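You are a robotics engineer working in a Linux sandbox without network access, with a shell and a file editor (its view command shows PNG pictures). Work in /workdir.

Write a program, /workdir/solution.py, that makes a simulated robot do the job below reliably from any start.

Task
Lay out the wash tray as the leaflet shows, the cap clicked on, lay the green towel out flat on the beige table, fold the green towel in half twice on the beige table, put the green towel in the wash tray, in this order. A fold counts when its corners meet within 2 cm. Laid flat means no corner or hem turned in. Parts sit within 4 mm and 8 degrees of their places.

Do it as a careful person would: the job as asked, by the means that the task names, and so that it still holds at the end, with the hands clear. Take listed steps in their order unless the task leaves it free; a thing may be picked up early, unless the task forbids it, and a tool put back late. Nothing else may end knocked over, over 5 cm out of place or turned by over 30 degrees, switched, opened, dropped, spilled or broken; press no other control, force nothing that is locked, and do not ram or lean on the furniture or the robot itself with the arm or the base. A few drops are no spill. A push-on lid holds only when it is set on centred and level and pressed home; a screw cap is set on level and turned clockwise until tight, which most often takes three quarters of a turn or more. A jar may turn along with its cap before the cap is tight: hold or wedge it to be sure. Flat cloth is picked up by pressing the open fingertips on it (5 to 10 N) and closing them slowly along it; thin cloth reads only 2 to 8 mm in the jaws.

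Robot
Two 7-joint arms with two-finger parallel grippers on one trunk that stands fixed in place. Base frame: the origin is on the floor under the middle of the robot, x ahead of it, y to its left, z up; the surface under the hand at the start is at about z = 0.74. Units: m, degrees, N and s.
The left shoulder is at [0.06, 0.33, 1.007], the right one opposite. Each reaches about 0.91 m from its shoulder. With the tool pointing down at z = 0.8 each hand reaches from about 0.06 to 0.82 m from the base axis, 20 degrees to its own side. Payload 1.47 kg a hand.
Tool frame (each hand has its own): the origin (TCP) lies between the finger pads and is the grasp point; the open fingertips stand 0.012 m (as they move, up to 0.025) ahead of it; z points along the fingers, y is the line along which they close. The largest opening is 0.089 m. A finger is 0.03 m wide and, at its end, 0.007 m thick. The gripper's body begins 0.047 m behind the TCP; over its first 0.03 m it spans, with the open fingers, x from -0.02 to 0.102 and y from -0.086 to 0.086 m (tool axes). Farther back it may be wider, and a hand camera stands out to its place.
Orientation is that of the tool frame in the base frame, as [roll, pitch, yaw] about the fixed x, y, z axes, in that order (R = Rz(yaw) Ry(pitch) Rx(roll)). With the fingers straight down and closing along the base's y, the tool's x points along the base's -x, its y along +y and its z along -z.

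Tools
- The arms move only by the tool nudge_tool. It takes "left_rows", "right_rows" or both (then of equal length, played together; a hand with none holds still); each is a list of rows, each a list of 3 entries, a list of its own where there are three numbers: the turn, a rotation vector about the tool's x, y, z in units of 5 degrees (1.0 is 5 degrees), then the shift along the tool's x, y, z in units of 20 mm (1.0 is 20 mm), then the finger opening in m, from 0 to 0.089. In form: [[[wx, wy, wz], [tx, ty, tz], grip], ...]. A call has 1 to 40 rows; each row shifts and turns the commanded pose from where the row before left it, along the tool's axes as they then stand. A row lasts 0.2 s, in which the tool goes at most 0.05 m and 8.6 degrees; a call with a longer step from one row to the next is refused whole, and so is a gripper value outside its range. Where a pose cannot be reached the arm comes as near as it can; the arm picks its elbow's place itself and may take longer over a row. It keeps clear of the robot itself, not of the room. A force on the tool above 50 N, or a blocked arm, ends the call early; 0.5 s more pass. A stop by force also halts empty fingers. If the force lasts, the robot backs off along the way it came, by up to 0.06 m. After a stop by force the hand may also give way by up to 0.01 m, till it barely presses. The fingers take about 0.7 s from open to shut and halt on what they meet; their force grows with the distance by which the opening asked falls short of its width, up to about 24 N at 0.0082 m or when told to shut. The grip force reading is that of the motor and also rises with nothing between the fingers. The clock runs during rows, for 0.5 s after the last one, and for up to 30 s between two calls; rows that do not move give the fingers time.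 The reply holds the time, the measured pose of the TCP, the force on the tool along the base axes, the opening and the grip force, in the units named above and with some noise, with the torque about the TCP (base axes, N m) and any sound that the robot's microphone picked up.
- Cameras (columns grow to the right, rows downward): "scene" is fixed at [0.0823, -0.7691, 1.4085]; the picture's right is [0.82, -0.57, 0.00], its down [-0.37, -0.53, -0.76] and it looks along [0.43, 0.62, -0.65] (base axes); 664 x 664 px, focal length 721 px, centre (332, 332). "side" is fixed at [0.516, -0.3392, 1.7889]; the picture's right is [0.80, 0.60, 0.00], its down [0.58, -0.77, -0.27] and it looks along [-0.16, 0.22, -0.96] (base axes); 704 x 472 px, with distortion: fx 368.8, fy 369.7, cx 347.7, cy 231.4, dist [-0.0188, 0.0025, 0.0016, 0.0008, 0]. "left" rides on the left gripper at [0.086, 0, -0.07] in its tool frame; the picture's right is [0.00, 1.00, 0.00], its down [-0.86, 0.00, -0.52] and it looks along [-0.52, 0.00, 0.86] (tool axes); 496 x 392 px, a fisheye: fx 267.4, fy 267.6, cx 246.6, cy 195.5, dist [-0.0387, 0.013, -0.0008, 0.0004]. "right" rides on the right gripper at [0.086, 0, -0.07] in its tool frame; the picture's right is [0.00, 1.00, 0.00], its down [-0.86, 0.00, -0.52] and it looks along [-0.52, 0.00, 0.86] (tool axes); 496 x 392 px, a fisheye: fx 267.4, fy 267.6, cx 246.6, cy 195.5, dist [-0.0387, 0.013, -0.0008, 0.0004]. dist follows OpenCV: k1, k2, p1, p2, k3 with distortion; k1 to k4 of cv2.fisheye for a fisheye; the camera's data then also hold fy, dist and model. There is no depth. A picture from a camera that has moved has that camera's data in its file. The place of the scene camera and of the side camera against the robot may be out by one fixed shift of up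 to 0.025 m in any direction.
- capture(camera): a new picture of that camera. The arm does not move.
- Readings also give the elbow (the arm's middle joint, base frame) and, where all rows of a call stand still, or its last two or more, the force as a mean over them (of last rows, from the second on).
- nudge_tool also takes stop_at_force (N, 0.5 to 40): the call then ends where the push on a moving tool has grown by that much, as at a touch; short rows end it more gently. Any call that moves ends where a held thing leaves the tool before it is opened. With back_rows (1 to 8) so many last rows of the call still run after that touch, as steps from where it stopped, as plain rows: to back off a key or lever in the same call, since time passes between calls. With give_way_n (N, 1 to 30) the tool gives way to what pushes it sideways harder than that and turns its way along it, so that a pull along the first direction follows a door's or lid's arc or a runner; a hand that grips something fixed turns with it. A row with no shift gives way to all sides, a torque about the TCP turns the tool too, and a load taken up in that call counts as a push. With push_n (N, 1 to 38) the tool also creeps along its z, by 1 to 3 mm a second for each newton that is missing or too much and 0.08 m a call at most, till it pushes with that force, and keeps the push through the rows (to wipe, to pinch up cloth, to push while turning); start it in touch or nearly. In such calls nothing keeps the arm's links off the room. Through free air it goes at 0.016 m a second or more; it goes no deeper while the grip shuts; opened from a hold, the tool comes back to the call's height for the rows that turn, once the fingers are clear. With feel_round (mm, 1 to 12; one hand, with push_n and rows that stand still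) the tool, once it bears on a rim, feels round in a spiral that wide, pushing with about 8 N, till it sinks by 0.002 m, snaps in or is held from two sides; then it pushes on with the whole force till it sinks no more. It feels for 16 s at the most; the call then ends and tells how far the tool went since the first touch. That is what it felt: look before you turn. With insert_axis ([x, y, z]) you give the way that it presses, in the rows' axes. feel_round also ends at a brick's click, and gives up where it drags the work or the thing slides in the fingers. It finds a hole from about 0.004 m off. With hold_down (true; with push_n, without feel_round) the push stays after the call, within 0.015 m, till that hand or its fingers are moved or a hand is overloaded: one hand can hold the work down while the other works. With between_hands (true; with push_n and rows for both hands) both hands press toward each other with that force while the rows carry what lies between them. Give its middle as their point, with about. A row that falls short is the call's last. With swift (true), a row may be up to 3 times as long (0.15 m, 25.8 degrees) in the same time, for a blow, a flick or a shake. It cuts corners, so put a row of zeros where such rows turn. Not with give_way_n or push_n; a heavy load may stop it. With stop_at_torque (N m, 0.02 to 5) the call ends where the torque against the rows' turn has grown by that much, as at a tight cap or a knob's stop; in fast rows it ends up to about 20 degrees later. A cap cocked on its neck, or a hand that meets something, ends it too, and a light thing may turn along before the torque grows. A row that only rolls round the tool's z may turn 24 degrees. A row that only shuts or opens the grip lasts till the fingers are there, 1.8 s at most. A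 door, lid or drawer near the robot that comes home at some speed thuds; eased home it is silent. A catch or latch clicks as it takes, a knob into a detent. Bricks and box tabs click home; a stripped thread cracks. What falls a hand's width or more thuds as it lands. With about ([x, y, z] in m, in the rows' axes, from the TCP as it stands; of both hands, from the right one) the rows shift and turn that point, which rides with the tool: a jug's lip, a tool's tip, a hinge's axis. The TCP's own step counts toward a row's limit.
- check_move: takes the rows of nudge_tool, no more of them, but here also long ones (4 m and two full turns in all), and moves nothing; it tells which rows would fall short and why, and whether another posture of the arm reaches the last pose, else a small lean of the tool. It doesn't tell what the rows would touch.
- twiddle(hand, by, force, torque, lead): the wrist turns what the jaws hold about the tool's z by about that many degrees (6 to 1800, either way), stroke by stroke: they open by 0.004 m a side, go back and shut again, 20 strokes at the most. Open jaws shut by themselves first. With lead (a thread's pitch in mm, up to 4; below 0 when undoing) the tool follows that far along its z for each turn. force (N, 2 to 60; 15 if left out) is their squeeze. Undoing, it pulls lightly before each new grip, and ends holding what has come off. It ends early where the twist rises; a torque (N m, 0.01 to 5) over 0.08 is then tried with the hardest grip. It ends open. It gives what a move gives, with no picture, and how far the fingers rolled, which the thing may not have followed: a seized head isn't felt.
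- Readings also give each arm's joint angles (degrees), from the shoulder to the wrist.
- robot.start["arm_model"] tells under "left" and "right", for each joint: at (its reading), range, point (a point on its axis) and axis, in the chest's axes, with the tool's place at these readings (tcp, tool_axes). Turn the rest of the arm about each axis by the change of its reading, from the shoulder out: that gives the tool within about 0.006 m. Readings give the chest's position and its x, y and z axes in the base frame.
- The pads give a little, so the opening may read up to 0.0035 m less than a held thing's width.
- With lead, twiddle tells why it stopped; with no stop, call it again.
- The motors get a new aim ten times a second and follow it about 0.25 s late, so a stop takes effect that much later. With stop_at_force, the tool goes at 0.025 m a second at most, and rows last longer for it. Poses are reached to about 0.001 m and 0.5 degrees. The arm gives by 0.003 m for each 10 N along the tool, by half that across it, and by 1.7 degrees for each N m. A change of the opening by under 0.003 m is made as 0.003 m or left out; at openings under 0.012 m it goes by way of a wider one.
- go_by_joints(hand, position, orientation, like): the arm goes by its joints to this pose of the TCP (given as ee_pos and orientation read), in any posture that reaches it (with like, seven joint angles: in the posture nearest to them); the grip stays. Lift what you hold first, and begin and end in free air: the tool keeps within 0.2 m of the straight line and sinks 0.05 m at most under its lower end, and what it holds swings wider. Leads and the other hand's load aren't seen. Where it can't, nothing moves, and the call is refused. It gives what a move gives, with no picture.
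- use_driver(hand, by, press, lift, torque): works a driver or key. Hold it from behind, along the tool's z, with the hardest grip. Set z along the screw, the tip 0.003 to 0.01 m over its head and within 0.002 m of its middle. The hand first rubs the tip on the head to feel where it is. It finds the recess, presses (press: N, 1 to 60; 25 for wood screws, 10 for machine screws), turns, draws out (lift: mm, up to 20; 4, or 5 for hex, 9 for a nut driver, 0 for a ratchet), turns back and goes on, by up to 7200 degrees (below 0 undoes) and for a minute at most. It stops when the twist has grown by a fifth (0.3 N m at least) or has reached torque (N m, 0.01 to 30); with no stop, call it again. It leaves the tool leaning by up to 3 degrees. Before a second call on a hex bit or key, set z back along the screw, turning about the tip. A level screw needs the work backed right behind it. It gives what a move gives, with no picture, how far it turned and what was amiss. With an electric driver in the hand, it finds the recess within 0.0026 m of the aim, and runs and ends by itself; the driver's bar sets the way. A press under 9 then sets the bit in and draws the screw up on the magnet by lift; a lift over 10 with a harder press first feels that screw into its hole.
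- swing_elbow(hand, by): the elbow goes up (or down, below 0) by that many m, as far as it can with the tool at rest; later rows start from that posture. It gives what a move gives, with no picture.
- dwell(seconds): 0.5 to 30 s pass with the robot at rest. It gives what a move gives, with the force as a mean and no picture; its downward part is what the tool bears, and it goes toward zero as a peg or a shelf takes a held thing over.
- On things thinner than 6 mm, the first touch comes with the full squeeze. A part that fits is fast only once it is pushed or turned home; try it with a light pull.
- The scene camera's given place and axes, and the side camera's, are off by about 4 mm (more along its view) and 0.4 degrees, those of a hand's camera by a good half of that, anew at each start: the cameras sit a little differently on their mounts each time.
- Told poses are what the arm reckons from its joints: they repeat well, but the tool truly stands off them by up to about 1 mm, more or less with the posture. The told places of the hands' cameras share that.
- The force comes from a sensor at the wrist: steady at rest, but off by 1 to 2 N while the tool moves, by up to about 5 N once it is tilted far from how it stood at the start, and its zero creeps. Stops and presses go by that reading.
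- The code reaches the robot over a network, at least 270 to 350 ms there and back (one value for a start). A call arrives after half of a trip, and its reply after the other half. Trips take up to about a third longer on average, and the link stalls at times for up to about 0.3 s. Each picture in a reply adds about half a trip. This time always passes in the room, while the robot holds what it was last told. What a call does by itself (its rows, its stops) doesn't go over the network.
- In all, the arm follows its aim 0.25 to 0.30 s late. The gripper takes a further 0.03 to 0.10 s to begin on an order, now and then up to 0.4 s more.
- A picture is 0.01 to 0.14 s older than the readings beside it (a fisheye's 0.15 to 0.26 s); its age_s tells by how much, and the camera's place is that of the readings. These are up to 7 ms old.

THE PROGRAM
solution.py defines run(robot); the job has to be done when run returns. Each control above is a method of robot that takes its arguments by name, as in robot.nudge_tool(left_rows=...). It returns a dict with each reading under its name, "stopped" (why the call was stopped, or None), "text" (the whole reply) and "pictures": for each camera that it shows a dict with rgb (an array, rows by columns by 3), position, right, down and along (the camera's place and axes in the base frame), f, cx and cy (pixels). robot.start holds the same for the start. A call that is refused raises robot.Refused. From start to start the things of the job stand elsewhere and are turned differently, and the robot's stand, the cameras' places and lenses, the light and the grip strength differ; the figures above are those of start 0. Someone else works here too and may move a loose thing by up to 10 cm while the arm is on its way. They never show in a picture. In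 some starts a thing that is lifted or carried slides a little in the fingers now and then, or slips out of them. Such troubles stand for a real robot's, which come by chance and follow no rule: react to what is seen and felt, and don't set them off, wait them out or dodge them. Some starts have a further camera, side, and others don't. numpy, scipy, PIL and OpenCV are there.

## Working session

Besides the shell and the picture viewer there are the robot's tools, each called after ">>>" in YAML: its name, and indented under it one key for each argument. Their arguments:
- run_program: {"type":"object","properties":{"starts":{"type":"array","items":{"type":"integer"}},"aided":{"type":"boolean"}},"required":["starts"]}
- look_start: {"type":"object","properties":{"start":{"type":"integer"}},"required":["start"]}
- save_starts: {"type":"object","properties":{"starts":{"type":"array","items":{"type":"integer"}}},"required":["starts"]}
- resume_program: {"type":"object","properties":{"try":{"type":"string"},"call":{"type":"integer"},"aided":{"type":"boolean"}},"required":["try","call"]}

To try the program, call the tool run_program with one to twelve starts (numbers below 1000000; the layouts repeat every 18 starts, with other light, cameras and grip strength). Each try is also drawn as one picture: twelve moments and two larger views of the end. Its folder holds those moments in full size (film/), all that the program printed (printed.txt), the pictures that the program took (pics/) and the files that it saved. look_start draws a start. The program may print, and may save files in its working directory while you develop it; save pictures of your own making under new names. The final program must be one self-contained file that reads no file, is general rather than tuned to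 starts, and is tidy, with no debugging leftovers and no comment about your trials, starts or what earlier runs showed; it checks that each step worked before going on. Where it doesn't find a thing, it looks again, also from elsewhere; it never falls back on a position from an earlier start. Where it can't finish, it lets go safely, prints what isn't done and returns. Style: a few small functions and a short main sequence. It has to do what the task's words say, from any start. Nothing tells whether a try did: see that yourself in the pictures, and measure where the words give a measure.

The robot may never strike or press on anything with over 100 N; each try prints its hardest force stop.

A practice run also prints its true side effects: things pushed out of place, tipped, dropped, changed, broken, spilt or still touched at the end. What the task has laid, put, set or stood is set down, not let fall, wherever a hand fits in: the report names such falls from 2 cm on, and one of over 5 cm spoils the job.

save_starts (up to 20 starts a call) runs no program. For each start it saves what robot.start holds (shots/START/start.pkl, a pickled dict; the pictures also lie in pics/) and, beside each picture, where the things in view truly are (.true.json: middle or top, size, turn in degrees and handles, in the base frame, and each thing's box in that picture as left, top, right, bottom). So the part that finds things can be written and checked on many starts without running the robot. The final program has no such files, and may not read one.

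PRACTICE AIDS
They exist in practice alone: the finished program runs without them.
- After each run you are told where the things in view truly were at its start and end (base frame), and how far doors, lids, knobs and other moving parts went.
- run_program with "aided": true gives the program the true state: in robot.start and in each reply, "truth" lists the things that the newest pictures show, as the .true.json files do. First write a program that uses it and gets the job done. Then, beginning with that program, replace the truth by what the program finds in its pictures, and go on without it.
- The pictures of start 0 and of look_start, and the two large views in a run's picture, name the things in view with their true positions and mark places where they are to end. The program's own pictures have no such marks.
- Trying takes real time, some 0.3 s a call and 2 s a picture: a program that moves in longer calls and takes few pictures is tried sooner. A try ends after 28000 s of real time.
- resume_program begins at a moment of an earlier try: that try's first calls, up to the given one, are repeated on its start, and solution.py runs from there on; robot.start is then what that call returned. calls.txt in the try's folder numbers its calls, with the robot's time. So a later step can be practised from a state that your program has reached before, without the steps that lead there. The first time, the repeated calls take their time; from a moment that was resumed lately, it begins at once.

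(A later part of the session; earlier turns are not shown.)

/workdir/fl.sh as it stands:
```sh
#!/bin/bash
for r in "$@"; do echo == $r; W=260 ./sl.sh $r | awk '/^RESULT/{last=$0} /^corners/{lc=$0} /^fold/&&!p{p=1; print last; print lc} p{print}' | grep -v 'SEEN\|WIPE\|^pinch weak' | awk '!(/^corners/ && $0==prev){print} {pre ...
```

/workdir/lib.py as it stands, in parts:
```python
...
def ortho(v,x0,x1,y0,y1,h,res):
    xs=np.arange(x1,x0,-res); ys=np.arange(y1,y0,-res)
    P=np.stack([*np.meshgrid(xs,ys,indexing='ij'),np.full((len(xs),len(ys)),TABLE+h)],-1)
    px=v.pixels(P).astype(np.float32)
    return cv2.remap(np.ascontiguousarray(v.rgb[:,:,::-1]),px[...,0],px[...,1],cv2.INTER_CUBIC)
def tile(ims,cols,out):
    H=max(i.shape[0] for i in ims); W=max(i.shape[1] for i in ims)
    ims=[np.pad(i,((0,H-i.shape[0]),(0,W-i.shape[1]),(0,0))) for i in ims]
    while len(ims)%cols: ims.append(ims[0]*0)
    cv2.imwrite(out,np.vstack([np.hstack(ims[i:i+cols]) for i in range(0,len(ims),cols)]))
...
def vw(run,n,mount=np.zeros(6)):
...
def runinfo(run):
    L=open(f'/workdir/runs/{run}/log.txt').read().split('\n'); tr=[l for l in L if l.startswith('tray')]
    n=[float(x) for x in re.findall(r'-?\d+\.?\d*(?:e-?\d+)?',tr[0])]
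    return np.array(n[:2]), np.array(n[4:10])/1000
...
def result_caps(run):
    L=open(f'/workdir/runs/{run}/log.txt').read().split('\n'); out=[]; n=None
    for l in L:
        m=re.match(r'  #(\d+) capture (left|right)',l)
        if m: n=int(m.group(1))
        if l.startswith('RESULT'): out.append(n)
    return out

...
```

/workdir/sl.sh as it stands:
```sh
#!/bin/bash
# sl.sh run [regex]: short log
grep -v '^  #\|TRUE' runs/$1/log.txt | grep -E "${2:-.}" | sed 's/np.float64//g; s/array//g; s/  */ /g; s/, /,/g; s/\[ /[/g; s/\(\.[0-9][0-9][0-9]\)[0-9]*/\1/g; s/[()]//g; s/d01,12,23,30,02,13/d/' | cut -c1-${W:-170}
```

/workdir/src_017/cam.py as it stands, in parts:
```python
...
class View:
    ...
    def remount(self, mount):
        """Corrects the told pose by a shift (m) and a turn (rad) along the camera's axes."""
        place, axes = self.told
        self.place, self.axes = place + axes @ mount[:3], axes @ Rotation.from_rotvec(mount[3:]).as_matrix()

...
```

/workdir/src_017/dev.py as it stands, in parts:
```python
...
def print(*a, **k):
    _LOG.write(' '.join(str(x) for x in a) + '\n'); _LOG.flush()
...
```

```bash
cd /workdir; cat o3.py lib.py tails2.py t12.py; ls runs/022_start38 | head -50; ls runs/022_start38/film
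```

```text
exec(open('lib.py').read())
# o3.py cols res run[:k0:k1]...
ims=[]
for a in sys.argv[3:]:
    run,*k=a.split(':'); origin,mount=runinfo(run)
    for n in result_caps(run)[slice(*[int(x) if x else None for x in k]) if k else slice(None)]:
        v=vw(run,n); v.remount(mount if v.hand=='right' else np.zeros(6)); t0=time.time(); o=Outline(v,origin)
        T=v.truth.get('green towel',{})
        ims.append(towel_img(v,o,origin,float(sys.argv[2]),text='%s #%d a%.2f c%.2f z%d'%(run[-7:],n,o.area/SHORT/LONG,o.creases().max() if o.tips else 0,(T.get('top_z',TABLE)-TABLE)*1000)))
tile(ims,int(sys.argv[1]),'v/a.png')
note=print
import pickle, glob, sys, json, time
for f in ['head','motion','cam','shapes','room','parts','outline']: exec(open(f'/workdir/src/{f}.py').read())
np.set_printoptions(precision=4, suppress=True, linewidth=200)
def load(run,n):
    r=pickle.load(open(glob.glob(f'/workdir/runs/{run}/cap{n:03d}.pkl')[0],'rb')); return r
def view(r): return View(list(r['pictures'].values())[0])
def ortho(v,x0,x1,y0,y1,h,res):
    xs=np.arange(x1,x0,-res); ys=np.arange(y1,y0,-res)
    P=np.stack([*np.meshgrid(xs,ys,indexing='ij'),np.full((len(xs),len(ys)),TABLE+h)],-1)
    px=v.pixels(P).astype(np.float32)
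    return cv2.remap(np.ascontiguousarray(v.rgb[:,:,::-1]),px[...,0],px[...,1],cv2.INTER_CUBIC)
def tile(ims,cols,out):
    H=max(i.shape[0] for i in ims); W=max(i.shape[1] for i in ims)
    ims=[np.pad(i,((0,H-i.shape[0]),(0,W-i.shape[1]),(0,0))) for i in ims]
    while len(ims)%cols: ims.append(ims[0]*0)
    cv2.imwrite(out,np.vstack([np.hstack(ims[i:i+cols]) for i in range(0,len(ims),cols)]))
PAL=np.array([(140,170,180),(255,255,255),(120,120,120),(0,0,0),(30,70,120),(0,160,0),(200,160,255),(160,0,200),(0,120,255),(0,230,230),(255,0,0)],np.uint8)
def labimg(v): return (PAL[v.labels]*(0.5+0.5*v.clear[...,None])).astype(np.uint8)
TRUE={'white soap dish':DISH,'pink soap':SOAP,'orange hand scrubber':SCRUBBER,'yellow lotion bottle':BOTTLE,'white push cap':CAP}
import re
def caps(run): return sorted(int(f[-7:-4]) for f in glob.glob(f'/workdir/runs/{run}/cap*.pkl'))
def hmap(pts):
    H=np.zeros((90,150)); i=np.round((pts[:,0]-0.15)/0.01).astype(int); j=np.round((pts[:,1]+0.7)/0.01).astype(int)
    np.maximum.at(H,(i,j),pts[:,2]-TABLE)
    return cv2.resize(cv2.applyColorMap((H[::-1,::-1]/0.27*255).astype(np.uint8),cv2.COLORMAP_TURBO),None,fx=3.3,fy=3.3,interpolation=cv2.INTER_NEAREST)

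_B={}
def vw(run,n,mount=np.zeros(6)):
    r=load(run,n); h=list(r['pictures'])[0]; s=int(run.split('start')[1].split('_')[0])
    if (run,h) not in _B:
        import os
        f=f'/workdir/runs/{run}/start.pkl'
        st=pickle.load(open(f if os.path.exists(f) else f'/workdir/shots/{s}/start.pkl','rb')); _B[run,h]=View(st['pictures'][h]).beige
    v=View(r['pictures'][h],mount,_B[run,h]); v.hand=h; v.truth={t['name']:t for t in r.get('truth') or []}; v.n=n
    return v

class FakeRobot:
    Refused=Exception
    def __init__(s,n): s.start=pickle.load(open(f'/workdir/shots/{n}/start.pkl','rb'))

def runinfo(run):
    L=open(f'/workdir/runs/{run}/log.txt').read().split('\n'); tr=[l for l in L if l.startswith('tray')]
    n=[float(x) for x in re.findall(r'-?\d+\.?\d*(?:e-?\d+)?',tr[0])]
    return np.array(n[:2]), np.array(n[4:10])/1000
def towel_img(v,o,origin,res=0.0015,x0=-0.22,x1=0.26,y0=0.08,y1=0.66,text=''):
    im=ortho(v,origin[0]+x0,origin[0]+x1,origin[1]+y0,origin[1]+y1,0.004,res)
    px=lambda p:(int(round((origin[1]+y1-p[1])/res)),int(round((origin[0]+x1-p[0])/res)))
    if 'green towel' in v.truth:
        for i,c in enumerate(v.truth['green towel']['own_corners']): cv2.circle(im,px(c),2,(0,0,255),-1); cv2.putText(im,str(i),px(c),0,0.4,(0,0,255),1)
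    if o is not None:
        for t in o.tips: cv2.line(im,px(t.place),px(t.place+0.02*heading(t.out)),(255,255,0),1); cv2.putText(im,'%d'%t.angle,px(t.place+0.025*heading(t.out)),0,0.35,(255,255,0),1)
        for _,a,b in o.long_edges()[:1]: cv2.line(im,px(a.place),px(b.place),(255,0,255),1)
    cv2.putText(im,text,(3,12),0,0.4,(0,255,255),1)
    return im
def result_caps(run):
    L=open(f'/workdir/runs/{run}/log.txt').read().split('\n'); out=[]; n=None
    for l in L:
        m=re.match(r'  #(\d+) capture (left|right)',l)
        if m: n=int(m.group(1))
        if l.startswith('RESULT'): out.append(n)
    return out

def bench_of(run):
    """A Bench rebuilt from a run's survey."""
    class R: start=pickle.load(open(f'/workdir/runs/{run}/start.pkl','rb')); Refused=Exception
    b=Bench(R); L=open(f'/workdir/runs/{run}/log.txt').read().split('\n'); k=[i for i,l in enumerate(L) if l.startswith('tray')]
    nums=lambda s:[float(x) for x in re.findall(r'-?\d+\.?\d*(?:e-?\d+)?',s)]
    first=nums(L[k[0]]); b.tray=np.array(first[:4]); b.mount['right']=np.array(first[4:10])/1000
    ns=[int(m.group(1)) for l in L[:k[0]] for m in [re.match(r'  #(\d+) capture (left|right)',l)] if m]
    b.views=[vw(run,n) for n in ns]
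    for v in b.views: v.remount(b.mount[v.hand])
    b.clutter=obstacles(b.views); b.leaflet=find_leaflet(b.views[:6],b.tray)
    return b
exec(open('lib.py').read())
ims=[]
for a in sys.argv[1:]:
    run,*k=a.split(':'); origin,mount=runinfo(run); L=open(f'runs/{run}/log.txt').read().split('\n'); out=[]
    for l in L:
        m=re.match(r'  #(\d+) capture (left|right)',l)
        if m: n=int(m.group(1))
        if l.startswith('tail'): out.append((n,l))
    for n,l in out[:int(k[0]) if k else 99]:
        v=vw(run,n); v.remount(mount if v.hand=='right' else np.zeros(6)); o=Outline(v,origin)
        im=towel_img(v,o,origin,0.0017,-0.22,0.12,0.12,0.6,text='%s #%d d%s'%(run[-7:],n,re.findall(r'\d\.\d\d\d',l)[-1])); ims.append(np.clip(im*1.3,0,255).astype(np.uint8))
tile(ims,6,'v/b.png')
exec(open('lib.py').read())
ims=[]
for a in sys.argv[1:]:
    run,n=a.split(':'); origin,mount=runinfo(run); v=vw(run,int(n)); v.remount(mount)
    im=towel_img(v,None,origin,0.0008,-0.18,0.2,0.14,0.62,text=a); ims.append(np.clip(im*1.4,0,255).astype(np.uint8))
tile(ims,3,'v/c.png')
calls.txt
cap003.pkl
cap005.pkl
cap007.pkl
cap009.pkl
cap011.pkl
cap013.pkl
cap016.pkl
cap020.pkl
cap024.pkl
cap028.pkl
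cap030.pkl
cap035.pkl
cap037.pkl
cap046.pkl
cap050.pkl
cap054.pkl
cap056.pkl
cap061.pkl
cap063.pkl
cap071.pkl
cap075.pkl
cap080.pkl
cap082.pkl
cap093.pkl
cap095.pkl
cap097.pkl
cap099.pkl
cap101.pkl
cap103.pkl
cap106.pkl
cap108.pkl
cap113.pkl
cap115.pkl
cap124.pkl
cap128.pkl
cap132.pkl
cap134.pkl
cap139.pkl
cap141.pkl
cap149.pkl
cap153.pkl
cap158.pkl
cap160.pkl
cap173.pkl
cap175.pkl
cap180.pkl
cap182.pkl
cap191.pkl
cap195.pkl
00_0s.png
01_40s.png
02_67s.png
03_106s.png
04_150s.png
05_212s.png
06_265s.png
07_367s.png
08_515s.png
09_679s.png
10_757s.png
11_841s.png
```

```bash
cd /workdir; python3 o3.py 7 0.0022 022_start29 022_start40 022_start44 >/dev/null 2>&1; python3 -c "
import cv2; print(cv2.imread('/workdir/v/a.png').shape)"
```

```text
(1314, 1848, 3)
```

View /workdir/v/a.png

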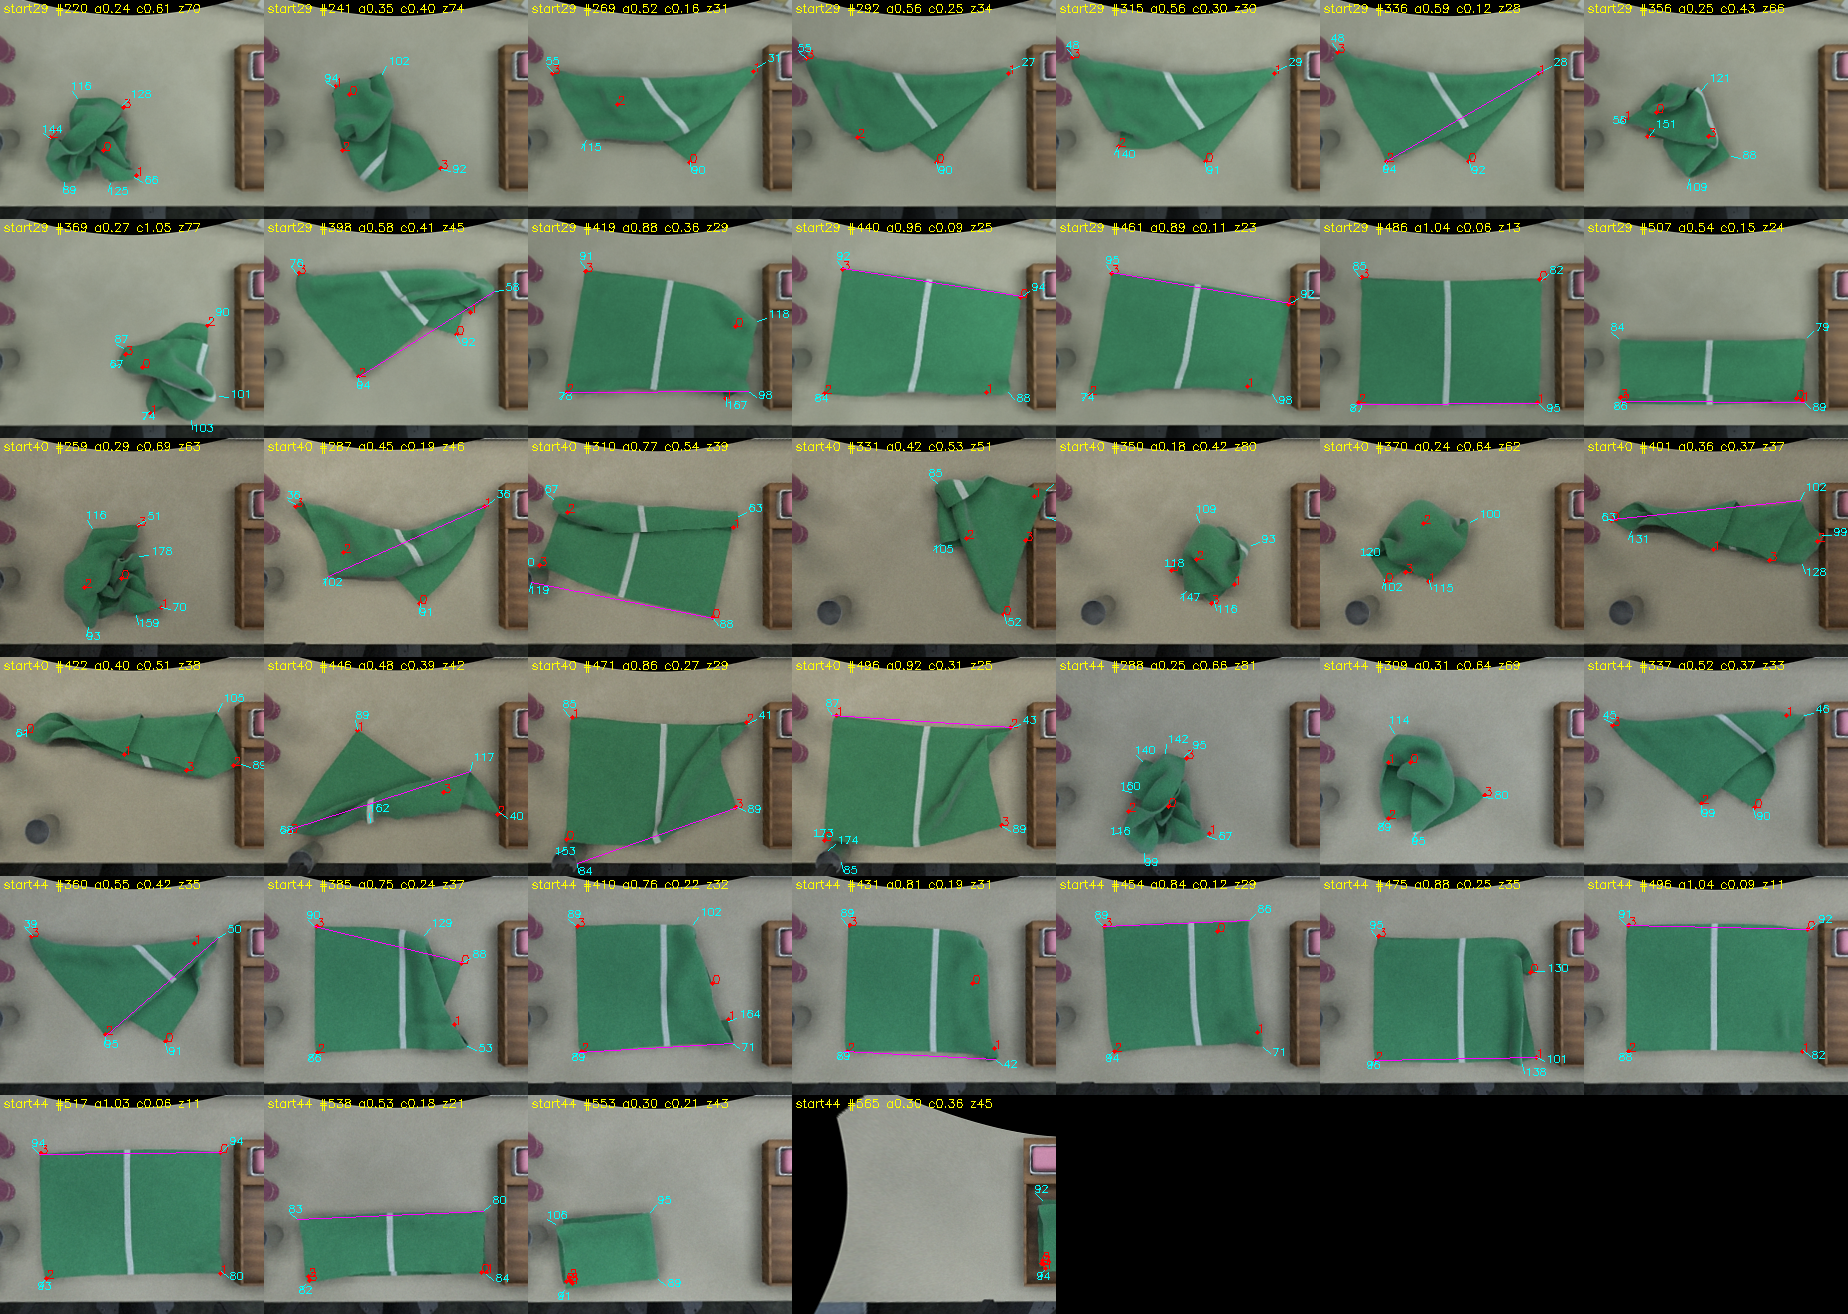

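```bash
cd /workdir; ./fl.sh 022_start29 022_start33 022_start35 022_start38 022_start44
```

```text
== 022_start29
R 2775 [[126,179],[-144,183],[-144,578],[130,570]] z [3,13,3,3]
corners 0 0 [[0.278,0.275],[0.399,0.403],1.037] [86,4,84,3,95,2,84,6]
fold {'right': 0,-93,'left': 0,86}
pinch right 0.046 0.004 28 0.028
pinch left 0.046 0.004 28 0.027
 PINCHED [[86,181,5],[-142,183,13],[-141,579,3],[91,573,5]] top 20 {'l': [90,555,28],'r': [87,193,29]}
 ARC [[-98,196,19],[-137,181,13],[-144,579,3],[-98,583,20]] top 34 {'l': [-101,566,42],'r': [-98,208,43]}
R 2918 [[-135,194],[-139,181],[-145,578],[-133,581]] z [24,10,3,17]
corners 1 0 [[0.139,0.142],[0.402,0.416 ],0.543] [86,9,83,6,89,4,79,5]
fold {'left': 66,-180}
pinch left 0.052 0.007 15 0.030
 PINCHED [[-139,210,31],[-128,184,3],[-146,573,3],[-134,575,17]] top 36 {'l': [-81,213,30]}
 ARC [[-142,553,51],[-133,512,29],[-148,577,3],[-138,579,12]] top 62 {'l': [-82,540,55]}
The job is not finished: dev time limit.
END real 3007
== 022_start33
R 1315 [[179,195],[-94,198],[-95,583],[178,593]] z [3,4,3,3]
corners 0 0 [[0.274,0.278],[0.392,0.400],1.017] [85,3,89,2,81,6,90,3]
fold {'right': 0,-91,'left': 39,88}
pinch right 0.046 0.004 27 0.028
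pinch left 0.046 0.004 28 0.029
 PINCHED [[140,197,7],[-93,196,4],[-88,590,3],[158,586,3]] top 20 {'l': [138,553,29],'r': [141,214,29]}
 ARC [[-51,206,22],[-92,197,4],[-92,590,3],[-30,593,16]] top 35 {'l': [-50,557,43],'r': [-51,224,44]}
R 1466 [[-89,206],[-92,197],[-92,590],[-103,585]] z [18,4,3,6]
corners 1 2 [[0.143,0.141],[0.397,0.414],0.530] [86,5,84,6,86,4,86,5]
fold {'left': 0,-178}
pinch left 0.052 0.008 14 0.030
 PINCHED [[-88,230,39],[-78,207,3],[-92,587,3],[-102,582,6]] top 39 {'l': [-32,232,30]}
 ARC [[-99,563,61],[-93,533,33],[-92,596,3],[-103,592,6]] top 66 {'l': [-42,556,56]}
R 1582 [[-101,602],[-104,592],[-92,596],[-103,592]] z [13,18,3,6]
corners 2 5 [[0.141,0.145],[0.215,0.212],0.297] [94,4,91,4,90,5,94,4]
stow 0,-175
pinch right 0.072 0.018 25 0.034
 PINCHED [[-102,605,13],[-104,594,18],[-93,599,3],[-104,595,6]] top 48 {'r': [-25,460,34]}
R 1665 [[-119,115],[-123,105],[-111,110],[-122,108]] z [20,24,9,13]
corners 2 1 [[0.142,0.143],[0.203,0.186],0.272] [93,6,93,8,86,5,91,3]
in bay -0.125 0.021 -0.085 0.118
IN BAY True
END real 1671
== 022_start35
R 1653 [[-98,191],[177,191],[160,587],[-103,579]] z [3,9,3,7]
corners 0 1 [[0.266,0.279],[0.400,0.399],1.024] [82,4,93,3,83,4,90,1]
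fold {'right': 0,-91,'left': 30,88}
pinch right 0.046 0.005 14 0.029
pinch left 0.046 0.005 16 0.029
 PINCHED [[-93,187,3],[140,192,11],[143,580,3],[-100,582,6]] top 24 {'l': [122,550,29],'r': [140,212,29]}
 ARC [[-93,188,3],[-54,198,26],[-38,586,13],[-104,581,6]] top 39 {'l': [-58,556,45],'r': [-54,218,44]}
R 1810 [[-93,187],[-96,197],[-114,580],[-104,581]] z [3,16,9,3]
corners 1 3 [[0.146,0.141],[0.398,0.416],0.538] [88,3,82,4,88,3,80,6]
fold {'left': 6.667,-177}
pinch left 0.052 0.007 12 0.030
 PINCHED [[-84,199,7],[-90,212,40],[-114,574,9],[-104,574,3]] top 40 {'l': [-35,224,30]}
 ARC [[-102,522,34],[-109,553,64],[-115,584,9],[-105,584,3]] top 64 {'l': [-50,545,56]}
R 1909 [[-111,578],[-111,594],[-115,584],[-105,584]] z [24,15,8,3]
corners 2 5 [[0.143,0.144],[0.214,0.217 ],0.291] [92,5,86,6,91,4,86,6]
stow 0,-175
pinch right 0.072 0.016 18 0.034
 PINCHED [[-108,581,25],[-108,598,15],[-113,588,8],[-103,588,3]] top 45 {'r': [-34,449,34]}
R 2012 [[-117,104],[-115,120],[-121,115],[-111,114]] z [31,22,15,9]
corners 2 -1 [[0.140,0.142],[0.203,0.189],0.260] [88,4,95,1,80,5,89,6]
in bay -0.122 0.020 -0.081 0.122
IN BAY True
END real 2019
== 022_start38
R 1397 [[161,190],[-106,197],[-98,581],[178,588]] z [3,3,3,5]
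corners 0 -2 [[0.279,0.27 ],[0.385,0.399],1.008] [84,5,90,2,77,7,88,3]
fold {'right': 0,-93,'left': 30,86}
pinch right 0.046 0.004 28 0.026
pinch left 0.046 0.004 27 0.029
 PINCHED [[124,193,8],[-106,197,3],[-87,588,3],[151,578,3]] top 21 {'l': [139,546,29],'r': [123,208,27]}
 ARC [[-58,209,24],[-106,197,3],[-93,588,3],[-35,575,16]] top 35 {'l': [-56,552,44],'r': [-60,222,43]}
R 1526 [[-98,210],[-106,197],[-92,588],[-113,582]] z [17,3,3,3]
corners 1 1 [[0.145,0.138],[0.394,0.408],0.523] [93,4,81,6,80,4,88,3]
fold {'left': 0,-179}
pinch left 0.052 0.008 21 0.030
 PINCHED [[-94,237,37],[-92,204,3],[-92,587,3],[-113,581,3]] top 37 {'l': [-46,231,31]}
 ARC [[-97,564,50],[-101,524,32],[-93,588,3],[-113,583,3]] top 59 {'l': [-47,547,55]}
R 1608 [[-100,586],[-108,580],[-93,588],[-113,583]] z [14,22,3,3]
corners 2 5 [[0.137,0.149],[0.200,0.208],0.281] [89,5,82,8,91,5,89,5]
stow 0,-174
pinch right 0.072 0.014 23 0.034
 PINCHED [[-100,588,14],[-108,581,22],[-92,590,3],[-113,585,3]] top 48 {'r': [-32,450,35]}
R 1699 [[-108,107],[-116,97],[-96,132],[-118,114]] z [21,29,10,9]
corners 2 -1 [[0.143,0.136],[0.177,0.185],0.259] [128,3,94,2,84,3,87,7]
IN BAY False
END real 1706
== 022_start44
R 2755 [[133,175],[-133,174],[-145,558],[131,570]] z [3,3,8,6]
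corners 0 2 [[0.279,0.268],[0.393,0.400],1.028] [91,2,95,2,81,6,89,5]
fold {'right': 0,-90,'left': 0,89}
pinch right 0.046 0.005 16 0.029
pinch left 0.046 0.004 27 0.029
 PINCHED [[94,175,3],[-133,173,3],[-136,564,8],[100,561,2]] top 19 {'l': [91,551,30],'r': [94,192,30]}
 ARC [[-87,181,18],[-133,173,3],[-140,562,10],[-84,552,14]] top 36 {'l': [-102,552,42],'r': [-87,198,45]}
R 2908 [[-131,182],[-131,171],[-141,563],[-149,561]] z [18,3,6,9]
corners 1 3 [[0.142,0.139],[0.400,0.417],0.528] [83,6,85,3,85,2,80,6]
fold {'left': 88,-176}
pinch left 0.052 0.010 26 0.030
 PINCHED [[-127,202,41],[-112,176,3],[-140,560,6],[-148,558,9]] top 41 {'l': [-73,208,30]}
 ARC [[-145,545,59],[-135,505,28],[-142,568,6],[-150,566,9]] top 59 {'l': [-91,536,55]}
R 3000 [[-151,575],[-156,562],[-142,568],[-151,567]] z [13,32,3,6]
corners 2 7 [[0.146 ,0.147],[0.212 ,0.210],0.303] [91,4,104,6,85,5,94,3]
stow 0,-173
pinch right 0.072 0.018 24 0.034
 PINCHED [[-152,579,13],[-157,566,28],[-142,572,3],[-151,571,6]] top 49 {'r': [-77,438,35]}
R 3099 [[-112,112],[-122,102],[-106,109],[-113,107]] z [20,30,9,12]
corners 2 2 [[0.148 ,0.149],[0.189,0.182],0.272] [94,8,91,7,86,4,85,4]
in bay -0.125 0.026 -0.085 0.116
IN BAY True
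END real 3107
```

```bash
cd /workdir; for r in runs/01[5-9]* runs/02*; do r=${r#runs/}; W=200 ./sl.sh $r | awk -v r=$r '/^RESULT/{ if(p){print "   after ", $5,$6,$7,$8; p=0}; last=$5" "$6" "$7" "$8} /^stow/{p=1; print r, $0, "before", last} p&&/^pinch/{print "   ",$0}'; done 2>/dev/null | cut -c1-170
```

```text
017_start12 stow 0,-171.211 before [[-185,570],[-189,569],[-193,586],[-190,575]] z [3,9,12,29] d
    pinch right 0.072 0.017 20.0 0.034
   after  [[-112,93],[-114,95],[-115,116],[-112,105]] z [9,15,19,34] d
017_start2 stow 0,-181.390 before [[-101,587],[-103,581],[-98,596],[-102,582]] z [3,9,18,24] d
    pinch right 0.064 0.014 17.7 0.035
   after  [[-113,136],[-118,108],[-115,116],[-121,100]] z [19,15,23,30] d
017_start3 stow 0,-180.432 before [[-83,576],[-111,578],[-74,440],[-34,598]] z [30,3,8,12] d
    pinch right 0.054 0.015 17.0 0.041
   after  [[-81,133],[-102,141],[-82,1],[-30,148]] z [39,15,15,37] d
017_start4 stow 0,-179.168 before [[-160,601],[-161,576],[-157,592],[-163,587]] z [23,28,3,9] d
    pinch right 0.064 0.013 19.0 0.035
   after  [[-124,116],[-128,93],[-120,124],[-125,106]] z [26,29,9,15] d
018_start1 stow 0,-181.937 before [[-115,579],[-112,583],[-110,598],[-109,591]] z [3,9,13,30] d
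    pinch right 0.072 0.017 22.0 0.035
   after  [[-117,94],[-115,98],[-112,115],[-111,105]] z [9,15,18,36] d
018_start10 stow 0,-176.013 before [[-142,591],[-146,576],[-130,580],[-146,578]] z [15,19,3,3] d
    pinch right 0.072 0.017 21.7 0.034
   after  [[-117,114],[-124,101],[-106,110],[-122,107]] z [22,24,9,11] d
019_start24 stow 0,-177.547 before [[-119,625],[-128,641],[-128,617],[-115,615]] z [44,37,10,3] d
    pinch right 0.072 0.017 24.6 0.034
   after  [[-117,111],[-122,125],[-117,93],[-106,93]] z [29,9,13,9] d
019_start27 stow 0,-178.359 before [[-114,582],[-131,583],[-127,594],[-122,580]] z [3,8,21,27] d
    pinch right 0.072 0.015 23.2 0.035
   after  [[-99,113],[-114,113],[-108,119],[-108,107]] z [9,14,22,31] d
021_start27 stow 0,-176.693 before [[-121,582],[-124,587],[-126,593],[-119,585]] z [3,9,14,20] d
    pinch right 0.072 0.015 23.9 0.035
   after  [[-106,113],[-108,114],[-107,119],[-104,110]] z [9,15,20,26] d
022_start33 stow 0,-175.955 before [[-101,602],[-104,592],[-92,596],[-103,592]] z [13,18,3,6] d
    pinch right 0.072 0.018 25.0 0.034
   after  [[-119,115],[-123,105],[-111,110],[-122,108]] z [20,24,9,13] d
022_start35 stow 0,-175.453 before [[-111,578],[-111,594],[-115,584],[-105,584]] z [24,15,8,3] d
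    pinch right 0.072 0.016 18.8 0.034
   after  [[-117,104],[-115,120],[-121,115],[-111,114]] z [31,22,15,9] d
022_start38 stow 0,-174.454 before [[-100,586],[-108,580],[-93,588],[-113,583]] z [14,22,3,3] d
    pinch right 0.072 0.014 23.3 0.034
   after  [[-108,107],[-116,97],[-96,132],[-118,114]] z [21,29,10,9] d
022_start44 stow 0,-173.387 before [[-151,575],[-156,562],[-142,568],[-151,567]] z [13,32,3,6] d
    pinch right 0.072 0.018 24.5 0.034
   after  [[-112,112],[-122,102],[-106,109],[-113,107]] z [20,30,9,12] d
```

```bash
cd /workdir; for r in runs/01[6-9]* runs/02*; do r=${r#runs/}; W=200 ./sl.sh $r '^(tail|span|open_out)' | awk -v r=$r '/^open_out/{ if(s) print s; s=r" "$2" ang"$5; n++} /^tail/{s=s" | "$0} /^span/&&s~/tail/&&s!~/span/{s=s" | "$0} END{print s}'; done | sed 's/\([0-9][0-9]\)\.[0-9]*/\1/g' | cut -c1-150
```

```text
016_start0 left ang] | tail [-0.098,0.284],86,-114 | span 0.401
016_start0 left ang31 | tail [-0.003,0.232],68,-84 | span 0.440
016_start12 left ang76 | tail [-0.131,0.280],87,-109 | span 0.402
016_start12 left ang90 | tail [-0.087,0.206],88,-76 | span 0.470
016_start17 left ang] | tail [-0.081,0.290],80,-102 | span 0.405
016_start2 left ang70 | tail [-0.032,0.304],87,-73 | span 0.404
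016_start2 left ang44 | tail [-0.037,0.214],72,-99 | span 0.442
016_start3 left ang61 | tail [-0.052,0.288],82,-92 | span 0.400
016_start3 left ang37 | tail [-0.012,0.224],72,-91 | span 0.446
016_start4 left ang50 | tail [-0.086,0.248],76,-106 | span 0.469
017_start0 left ang77 | tail [-0.073,0.368],105,-88,1
017_start0 left ang88 | tail [0.012,0.298],43,-75,1 | span 0.370
017_start0 left ang94 | tail [0.029,0.292],86,-70,1 | span 0.389
017_start0 left ang] | tail [-0.030,0.434],52,-122,-1
017_start0 left ang] | tail [-0.020,0.397],91,-109,1
017_start0 left ang35 | tail [-0.124,0.261 ],113,-120,-1 | span 0.407
017_start12 left ang70 | tail [-0.200,0.307 ],91,-114,1 | span 0.374
017_start17 left ang72 | tail [-0.037,0.318],89,-107,1
017_start17 left ang89 | tail [-0.045,0.208],88,-77,1 | span 0.458
017_start2 left ang70 | tail [-0.059,0.276],90,-97,1 | span 0.416
017_start3 left ang63 | tail [-0.131,0.330],93,-152,1
017_start3 left ang89 | tail [-0.125,0.314],115,-122,-1 | span 0.331
017_start3 left ang86 | tail [-0.138,0.239],86,-133,1 | span 0.457
017_start4 left ang52 | tail [-0.169 ,0.238],95,-105,1 | span 0.459
018_start0 left ang73 | tail [-0.045,0.278],85,-101,1,0.286
018_start0 left ang87 | tail [-0.032,0.206],87,-81,1,0.358 | span 0.459
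018_start0 left ang92 | tail [-0.066,0.324],82,-88,1,0.239
018_start0 left ang84 | tail [-0.006,0.298],66,-76,1,0.272
018_start0 left ang70 | tail [-0.181,0.280],87,-133,1,0.306 | span 0.424
018_start0 left ang88 | tail [-0.022,0.228 ],109,-88,-1,0.338 | span 0.417
018_start1 left ang74 | tail [-0.100,0.284],90,-108,1,0.280
018_start1 left ang89 | tail [-0.009,0.265],85,-54,1,0.305
018_start1 left ang86 | tail [-0.171,0.288],85,-145,1,0.292 | span 0.380
018_start10 left ang71 | tail [-0.113,0.280],86,-109,1,0.284
018_start10 left ang87 | tail [-0.028,0.198],59,-76,1,0.371 | span 0.458
018_start13 left ang66 | tail [-0.088,0.288],89,-114,1,0.276
018_start13 left ang90 | tail [-0.072 ,0.250],109,-124,1,0.313
018_start13 left ang102 | tail [0.037,0.314],71,-62,1,0.270 | span 0.375
018_start13 left ang91 | tail [0.000,0.288],85,-81,1,0.283
018_start13 right ang91 | tail [0.037 ,0.461],91,45,-1,0.296
018_start13 left ang] | tail [-0.078 ,0.314],95,-113,1,0.249
018_start5 left ang] | tail [-0.144,0.297],87,-123,1,0.271
018_start5 left ang87 | tail [-0.016,0.250],73,-61,1,0.323 | span 0.423
018_start5 left ang87 | tail [-0.032 ,0.360],98,-63,-1,0.213
018_start5 right ang] | tail [-0.037,0.441],70,98,1,0.264
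018_start5 left ang73 | tail [-0.05 ,0.282],74,-105,1,0.284 | span 0.395
018_start5 left ang] | tail [-0.102,0.282],91,-78,-1,0.281
018_start5 right ang92 | tail [-0.035,0.465],112,66,1,0.287
018_start5 left ang110 | tail [-0.053 ,0.244],86,-96,1,0.322 | span 0.458
018_start5 left ang89 | tail [-0.181,0.256],75,-115,-1,0.319
018_start5 left ang71 | tail [-0.086,0.236],97,-71,-1,0.327 | span 0.415
018_start7 left ang68 | tail [-0.088,0.288],84,-100,1,0.275
018_start7 left ang84 | tail [-0.139,0.210],88,-117,1,0.356 | span 0.443
018_start7 left ang] | tail [-0.123,0.332],111,-121,1,0.233
018_start7 left ang116 | tail [-0.154,0.310],92,-141,1,0.260
018_start7 left ang96 | tail [-0.037,0.344],85,-59,1,0.227
018_start7 right ang90 | tail [-0.111,0.517],87,102,-1,0.333 | span 0.458
018_start7 left ang] | tail [-0.045,0.194],55,-85,1,0.372 | span 0.458
018_start7 left ang] | tail [-0.044,0.364],126,-67,-1,0.205
018_start7 left ang] | tail [-0.042,0.248],84,-79,1,0.320 | span 0.420
018_start7 right ang58 | tail [-0.042,0.513],89,70,1,0.334 | span 0.459
019_start20 left ang73 | tail [-0.045,0.415],113,-56,1,0.155
019_start20 left ang78 | tail [-0.079,0.400],86,-84,1,0.169
019_start20 left ang63 | tail [-0.09 ,0.366],96,-94,1,0.204
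019_start20 left ang89 | tail [-0.067,0.430],90,-103,1,0.138
019_start20 left ang160 | tail [-0.042,0.518],95,-54,-1,0.056
019_start20 left ang] | tail [-0.055,0.334],88,-87,1,0.234
019_start20 left ang99 | tail [0.012,0.407 ],94,-77,1,0.180
019_start20 left ang71 | tail [-0.051,0.424],111,-86,1,0.145
019_start20 left ang91 | tail [-0.085 ,0.456],95,-130,1,0.113

019_start23 left ang73 | tail [-0.072,0.394],88,-104,1,0.176
019_start23 left ang50 | tail [-0.109,0.344 ],71,-87,-1,0.225
019_start23 left ang82 | tail [-0.117,0.312],86,-93,1,0.257 | span 0.457
019_start23 left ang83 | tail [-0.036 ,0.425],81,-47,-1,0.155
019_start23 left ang98 | tail [-0.152,0.452],69,-76,1,0.130
019_start23 left ang] | tail [-0.114,0.410],149,-71,-1,0.159
019_start23 left ang78 | tail [-0.139,0.420],102,-117,1,0.154
019_start24 left ang64 | tail [-0.096,0.409],89,-129,1,0.163
019_start24 left ang86 | tail [-0.034,0.274],83,-75,1,0.296 | span 0.459
019_start24 left ang83 | tail [-0.055,0.362],59,-86,-1,0.206
019_start24 left ang59 | tail [-0.053,0.323],84,-64,-1,0.245 | span 0.446
019_start26 left ang70 | tail [-0.074,0.388],90,-108,1,0.181
019_start26 left ang101 | tail [-0.044,0.462],79,-29,1,0.117
019_start26 left ang92 | tail [-0.091,0.436],83,-83,-1,0.132
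019_start26 left ang74 | tail [-0.162,0.420],52,-93,-1,0.163
019_start26 left ang96 | tail [-0.140,0.372],82,-107,-1,0.201
019_start26 left ang31 | tail [0.015,0.400],55,-48,-1,0.201
019_start26 left ang] | tail [-0.089,0.482],89,-74,-1,0.086
019_start26 left ang75 | tail [-0.044,0.377],89,-60,-1,0.198
019_start26 left ang85 | tail [-0.123,0.380],56,-92,-1,0.191
019_start26 left ang] | tail [-0.076 ,0.458],83,-52,1,0.111
019_start27 left ang71 | tail [-0.044,0.378],81,-102,1,0.191
019_start27 left ang152 | tail [-0.080,0.482],71,-75,1,0.087
019_start27 left ang] | tail [-0.013 ,0.314],69,-80,1,0.260 | span 0.452


022_start29 left ang68 | tail [-0.113,0.272],90,-103,1,0.289
022_start29 left ang92 | tail [-0.069,0.214],87,-65,1,0.348 | span 0.458
022_start29 left ang92 | tail [-0.082 ,0.348],96,-88,-1,0.214
022_start29 left ang87
022_start29 left ang61 | tail [-0.139,0.246 ],92,-86,1,0.319 | span 0.391
022_start33 left ang76 | tail [-0.100,0.281],90,-127,1,0.282
022_start33 left ang92 | tail [-0.071 ,0.178],87,-82,1,0.383 | span 0.456
022_start35 left ang75 | tail [-0.032,0.270],40,-96,1,0.293
022_start35 left ang] | tail [-0.083,0.239],105,-126,1,0.323 | span 0.405
022_start38 left ang72 | tail [-0.120,0.297],88,-119,1,0.270
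022_start38 left ang83 | tail [-0.039,0.212],88,-73,1,0.350 | span 0.460
022_start40 left ang49 | tail [-0.110,0.202],88,-102,1,0.360 | span 0.459
022_start40 right ang84 | tail [-0.051,0.347],58,71,1,0.161
022_start40 left ang148 | tail [-0.067,0.488],67,-76,1,0.078
022_start40 left ang101 | tail [-0.046 ,0.274],93,-52,1,0.291 | span 0.394
022_start44 left ang67 | tail [-0.047,0.302],79,-93,1,0.264
022_start44 left ang80 | tail [-0.093,0.247],74,-115,1,0.314 | span 0.385
```

```bash
cd /workdir; python3 tails2.py 022_start29:2 022_start33 022_start35 022_start38 022_start44 022_start40:1 018_start1 018_start13:2 018_start5:2 >/dev/null 2>&1; ls -la v/b.png; grep -n -A8 'def trail_path' runs/019_start20/solution.py 2>/dev/null | head -20; ls runs/019_start20 | grep -v cap
```

```text
-rw-r--r-- 1 agent agent 1458623 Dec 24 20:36 v/b.png
1147:    def trail_path(self, hand, tip, yaw):
1148-        """Poses that lift a pinched tip till the towel hangs free, and trail it out toward the hand's own side."""
1149-        side, x = SIDE[hand], self.near + 0.04
1150-        spin = wrap(side * 90 - tip.out)
1151-        start, ahead = np.array([x, self.middle - side * 0.16]), np.array([0, side])
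1152-        return [(at(place, height), down(yaw + share * spin, lean, -side * 90)) for place, height, share, lean in (
1153-            (tip.end, 0.15, 0, 0), (0.7 * tip.end + 0.3 * start, 0.27, 0.33, 0), (0.4 * tip.end + 0.6 * start, 0.36, 0.67, 20),
1154-            (start, 0.44, 1, 38), (start, 0.52, 1, 48), (start + 0.16 * ahead, 0.44, 1, 38), (start + 0.28 * ahead, 0.36, 1, 22),
1155-            (start + 0.355 * ahead, 0.25, 1, 0))]
calls.txt
film
film.png
log.txt
pics
printed.txt
solution.py
start.pkl
```

View /workdir/v/b.png

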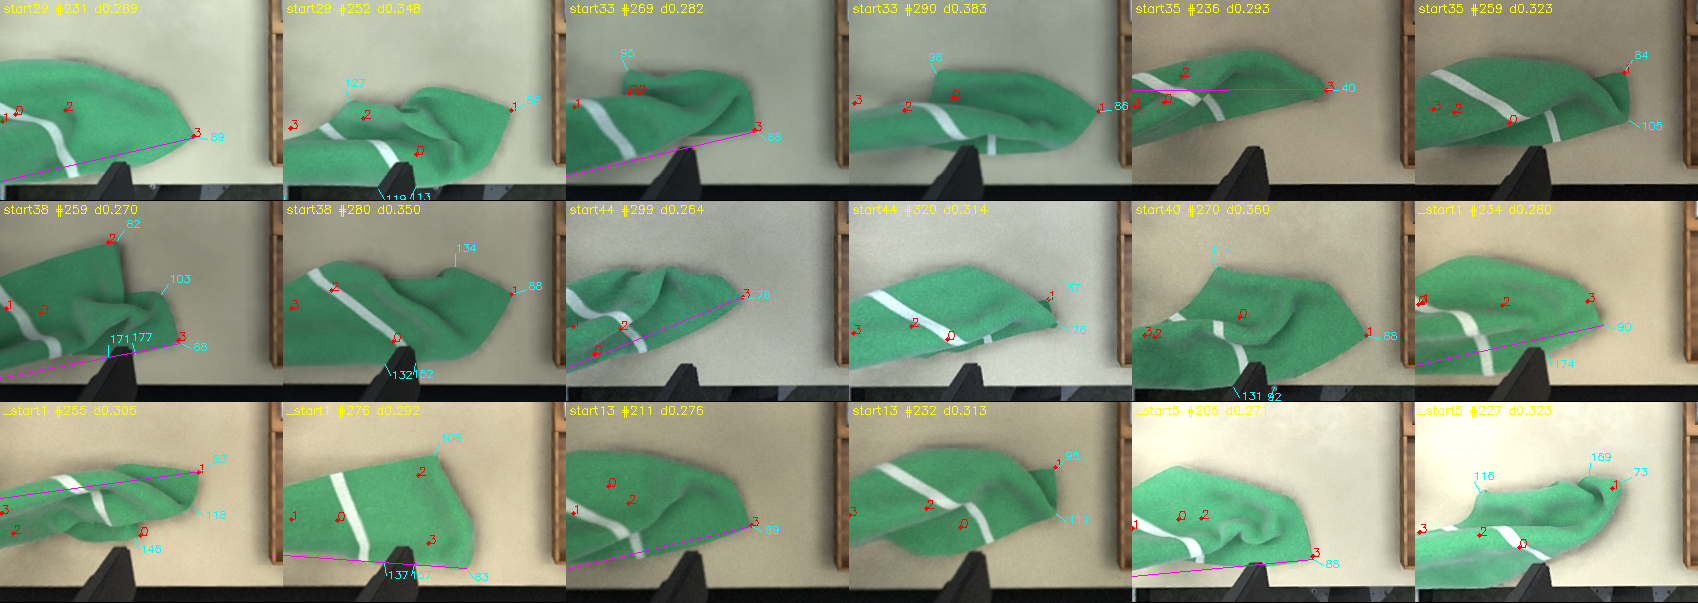

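```bash
cd /workdir; cat > t16.py <<'E'
exec(open('lib.py').read())
ims=[]
for run in sys.argv[1:]:
    origin,mount=runinfo(run); n=result_caps(run)[-1]; v=vw(run,n); v.remount(mount)
    im=ortho(v,origin[0]-0.17,origin[0]+0.08,origin[1]-0.16,origin[1]+0.17,0.02,0.0006); im=np.clip(im*1.5,0,255).astype(np.uint8)
    cv2.putText(im,run,(3,12),0,0.45,(0,255,255),1); ims.append(im)
tile(ims,3,'v/c.png')
E
python3 t16.py 022_start38 022_start33 022_start35 022_start44 018_start10 019_start27 >/dev/null && grep -n 'stow' -A22 runs/022_start38/log.txt | cut -c1-220 | tail -24
```

```text
631:stow (0, np.float64(-174.45436233901734))
632-  #376 811.4 (2.2) go_by  r [0.3648, 0.029, 1.0096] F[-0.4, -0.2, -0.2] g88.8/0 q[44, -7, 0, 120, 10, 59, 35] 
633-  #377 813.2 (1.6) nudge  r [0.3668, 0.0301, 0.8014] F[-0.2, -0.1, 0.4] g71.7/0 q[44, 12, 3, 134, 18, 26, 26] 
634-  #378 815.9 (6.1) nudge {'stop_at_force': 5} r [0.3651, 0.03, 0.7654] F[-0.3, -0.2, 2.0] g71.7/1 q[43, 18, 5, 134, 20, 20, 23] STOP
635-  #379 819.2 (18.0) nudge {'push_n': 7} r [0.365, 0.0566, 0.7739] F[0.5, -2.8, 8.9] g14.0/24 q[45, 19, 4, 131, 18, 21, 27] 
636-     TRUE towel [[0.296, 0.194, 0.754], [0.288, 0.187, 0.762], [0.303, 0.196, 0.743], [0.283, 0.19, 0.743]] 0.788 0.22 
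637-  #380 820.4 (6.7) nudge  r [0.3639, 0.0611, 0.7746] F[-0.2, -2.0, 6.6] g14.0/23 q[46, 19, 4, 130, 18, 22, 28] 
638-     TRUE towel [[0.296, 0.199, 0.754], [0.288, 0.192, 0.762], [0.304, 0.201, 0.743], [0.283, 0.196, 0.743]] 0.788 0.21 
639-pinch right 0.072 0.014 23.3 0.034599999999999964
640-   PINCHED [[-100, 588, 14], [-108, 581, 22], [-92, 590, 3], [-113, 585, 3]] top 48 {'r': [-32, 450, 35]}
641-  #381 826.7 (30.9) nudge  r [0.3483, -0.4233, 0.783] F[-1.3, 4.6, 13.9] g13.7/22 q[25, -11, -47, 162, -18, 27, -4] 
642-     TRUE towel [[0.287, -0.282, 0.761], [0.28, -0.293, 0.769], [0.299, -0.257, 0.749], [0.277, -0.276, 0.749]] 0.8 0.23 
643-  #382 827.7 (5.2) nudge  r [0.3469, -0.4248, 0.7857] F[0.2, 2.0, 4.0] g13.7/22 q[24, -12, -46, 162, -20, 28, -3] 
644-     TRUE towel [[0.288, -0.284, 0.762], [0.281, -0.294, 0.769], [0.3, -0.259, 0.75], [0.278, -0.278, 0.749]] 0.802 0.23 
645-  #383 829.7 (8.4) nudge  r [0.3459, -0.4569, 0.7843] F[0.0, 0.2, -0.1] g72.5/0 q[23, -10, -51, 160, -17, 27, -11] 
646-     TRUE towel [[0.288, -0.282, 0.761], [0.28, -0.292, 0.769], [0.3, -0.257, 0.749], [0.278, -0.275, 0.749]] 0.789 0.25 
647-  #384 832.0 (5.5) nudge  r [0.3467, -0.4564, 1.0099] F[0.1, -0.2, -0.4] g72.5/0 q[17, -39, -31, 138, -20, 77, -3] 
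648-     TRUE towel [[0.288, -0.282, 0.761], [0.28, -0.292, 0.769], [0.3, -0.257, 0.75], [0.278, -0.275, 0.749]] 0.789 0.25 
649-  #385 833.6 (1.9) go_by  r [0.3061, -0.3438, 1.0103] F[-0.4, 0.2, -0.3] g72.5/0 q[-4, -65, 0, 160, 1, 68, -4] 
650-  #386 835.2 (2.0) nudge  r [0.3072, -0.3441, 1.0101] F[-0.4, 0.2, -0.2] g88.8/0 q[-4, -65, 0, 160, 1, 68, -4] 
651-  #387 capture right real 1700 took 2.3
652-RESULT bay real 1699 [[-108, 107], [-116, 97], [-96, 132], [-118, 114]] z [21, 29, 10, 9] d01,12,23,30,02,13 [15, 44, 28, 17, 29, 26] 49 0.25
653-   SEEN area 0.26 crease 0.29 [([-122, -76], 84, 3), ([15, -74], 87, 7), ([24, 111], 94, 2), ([-90, 127], 128, 2), ([-120, 102], 128, 3)]
```

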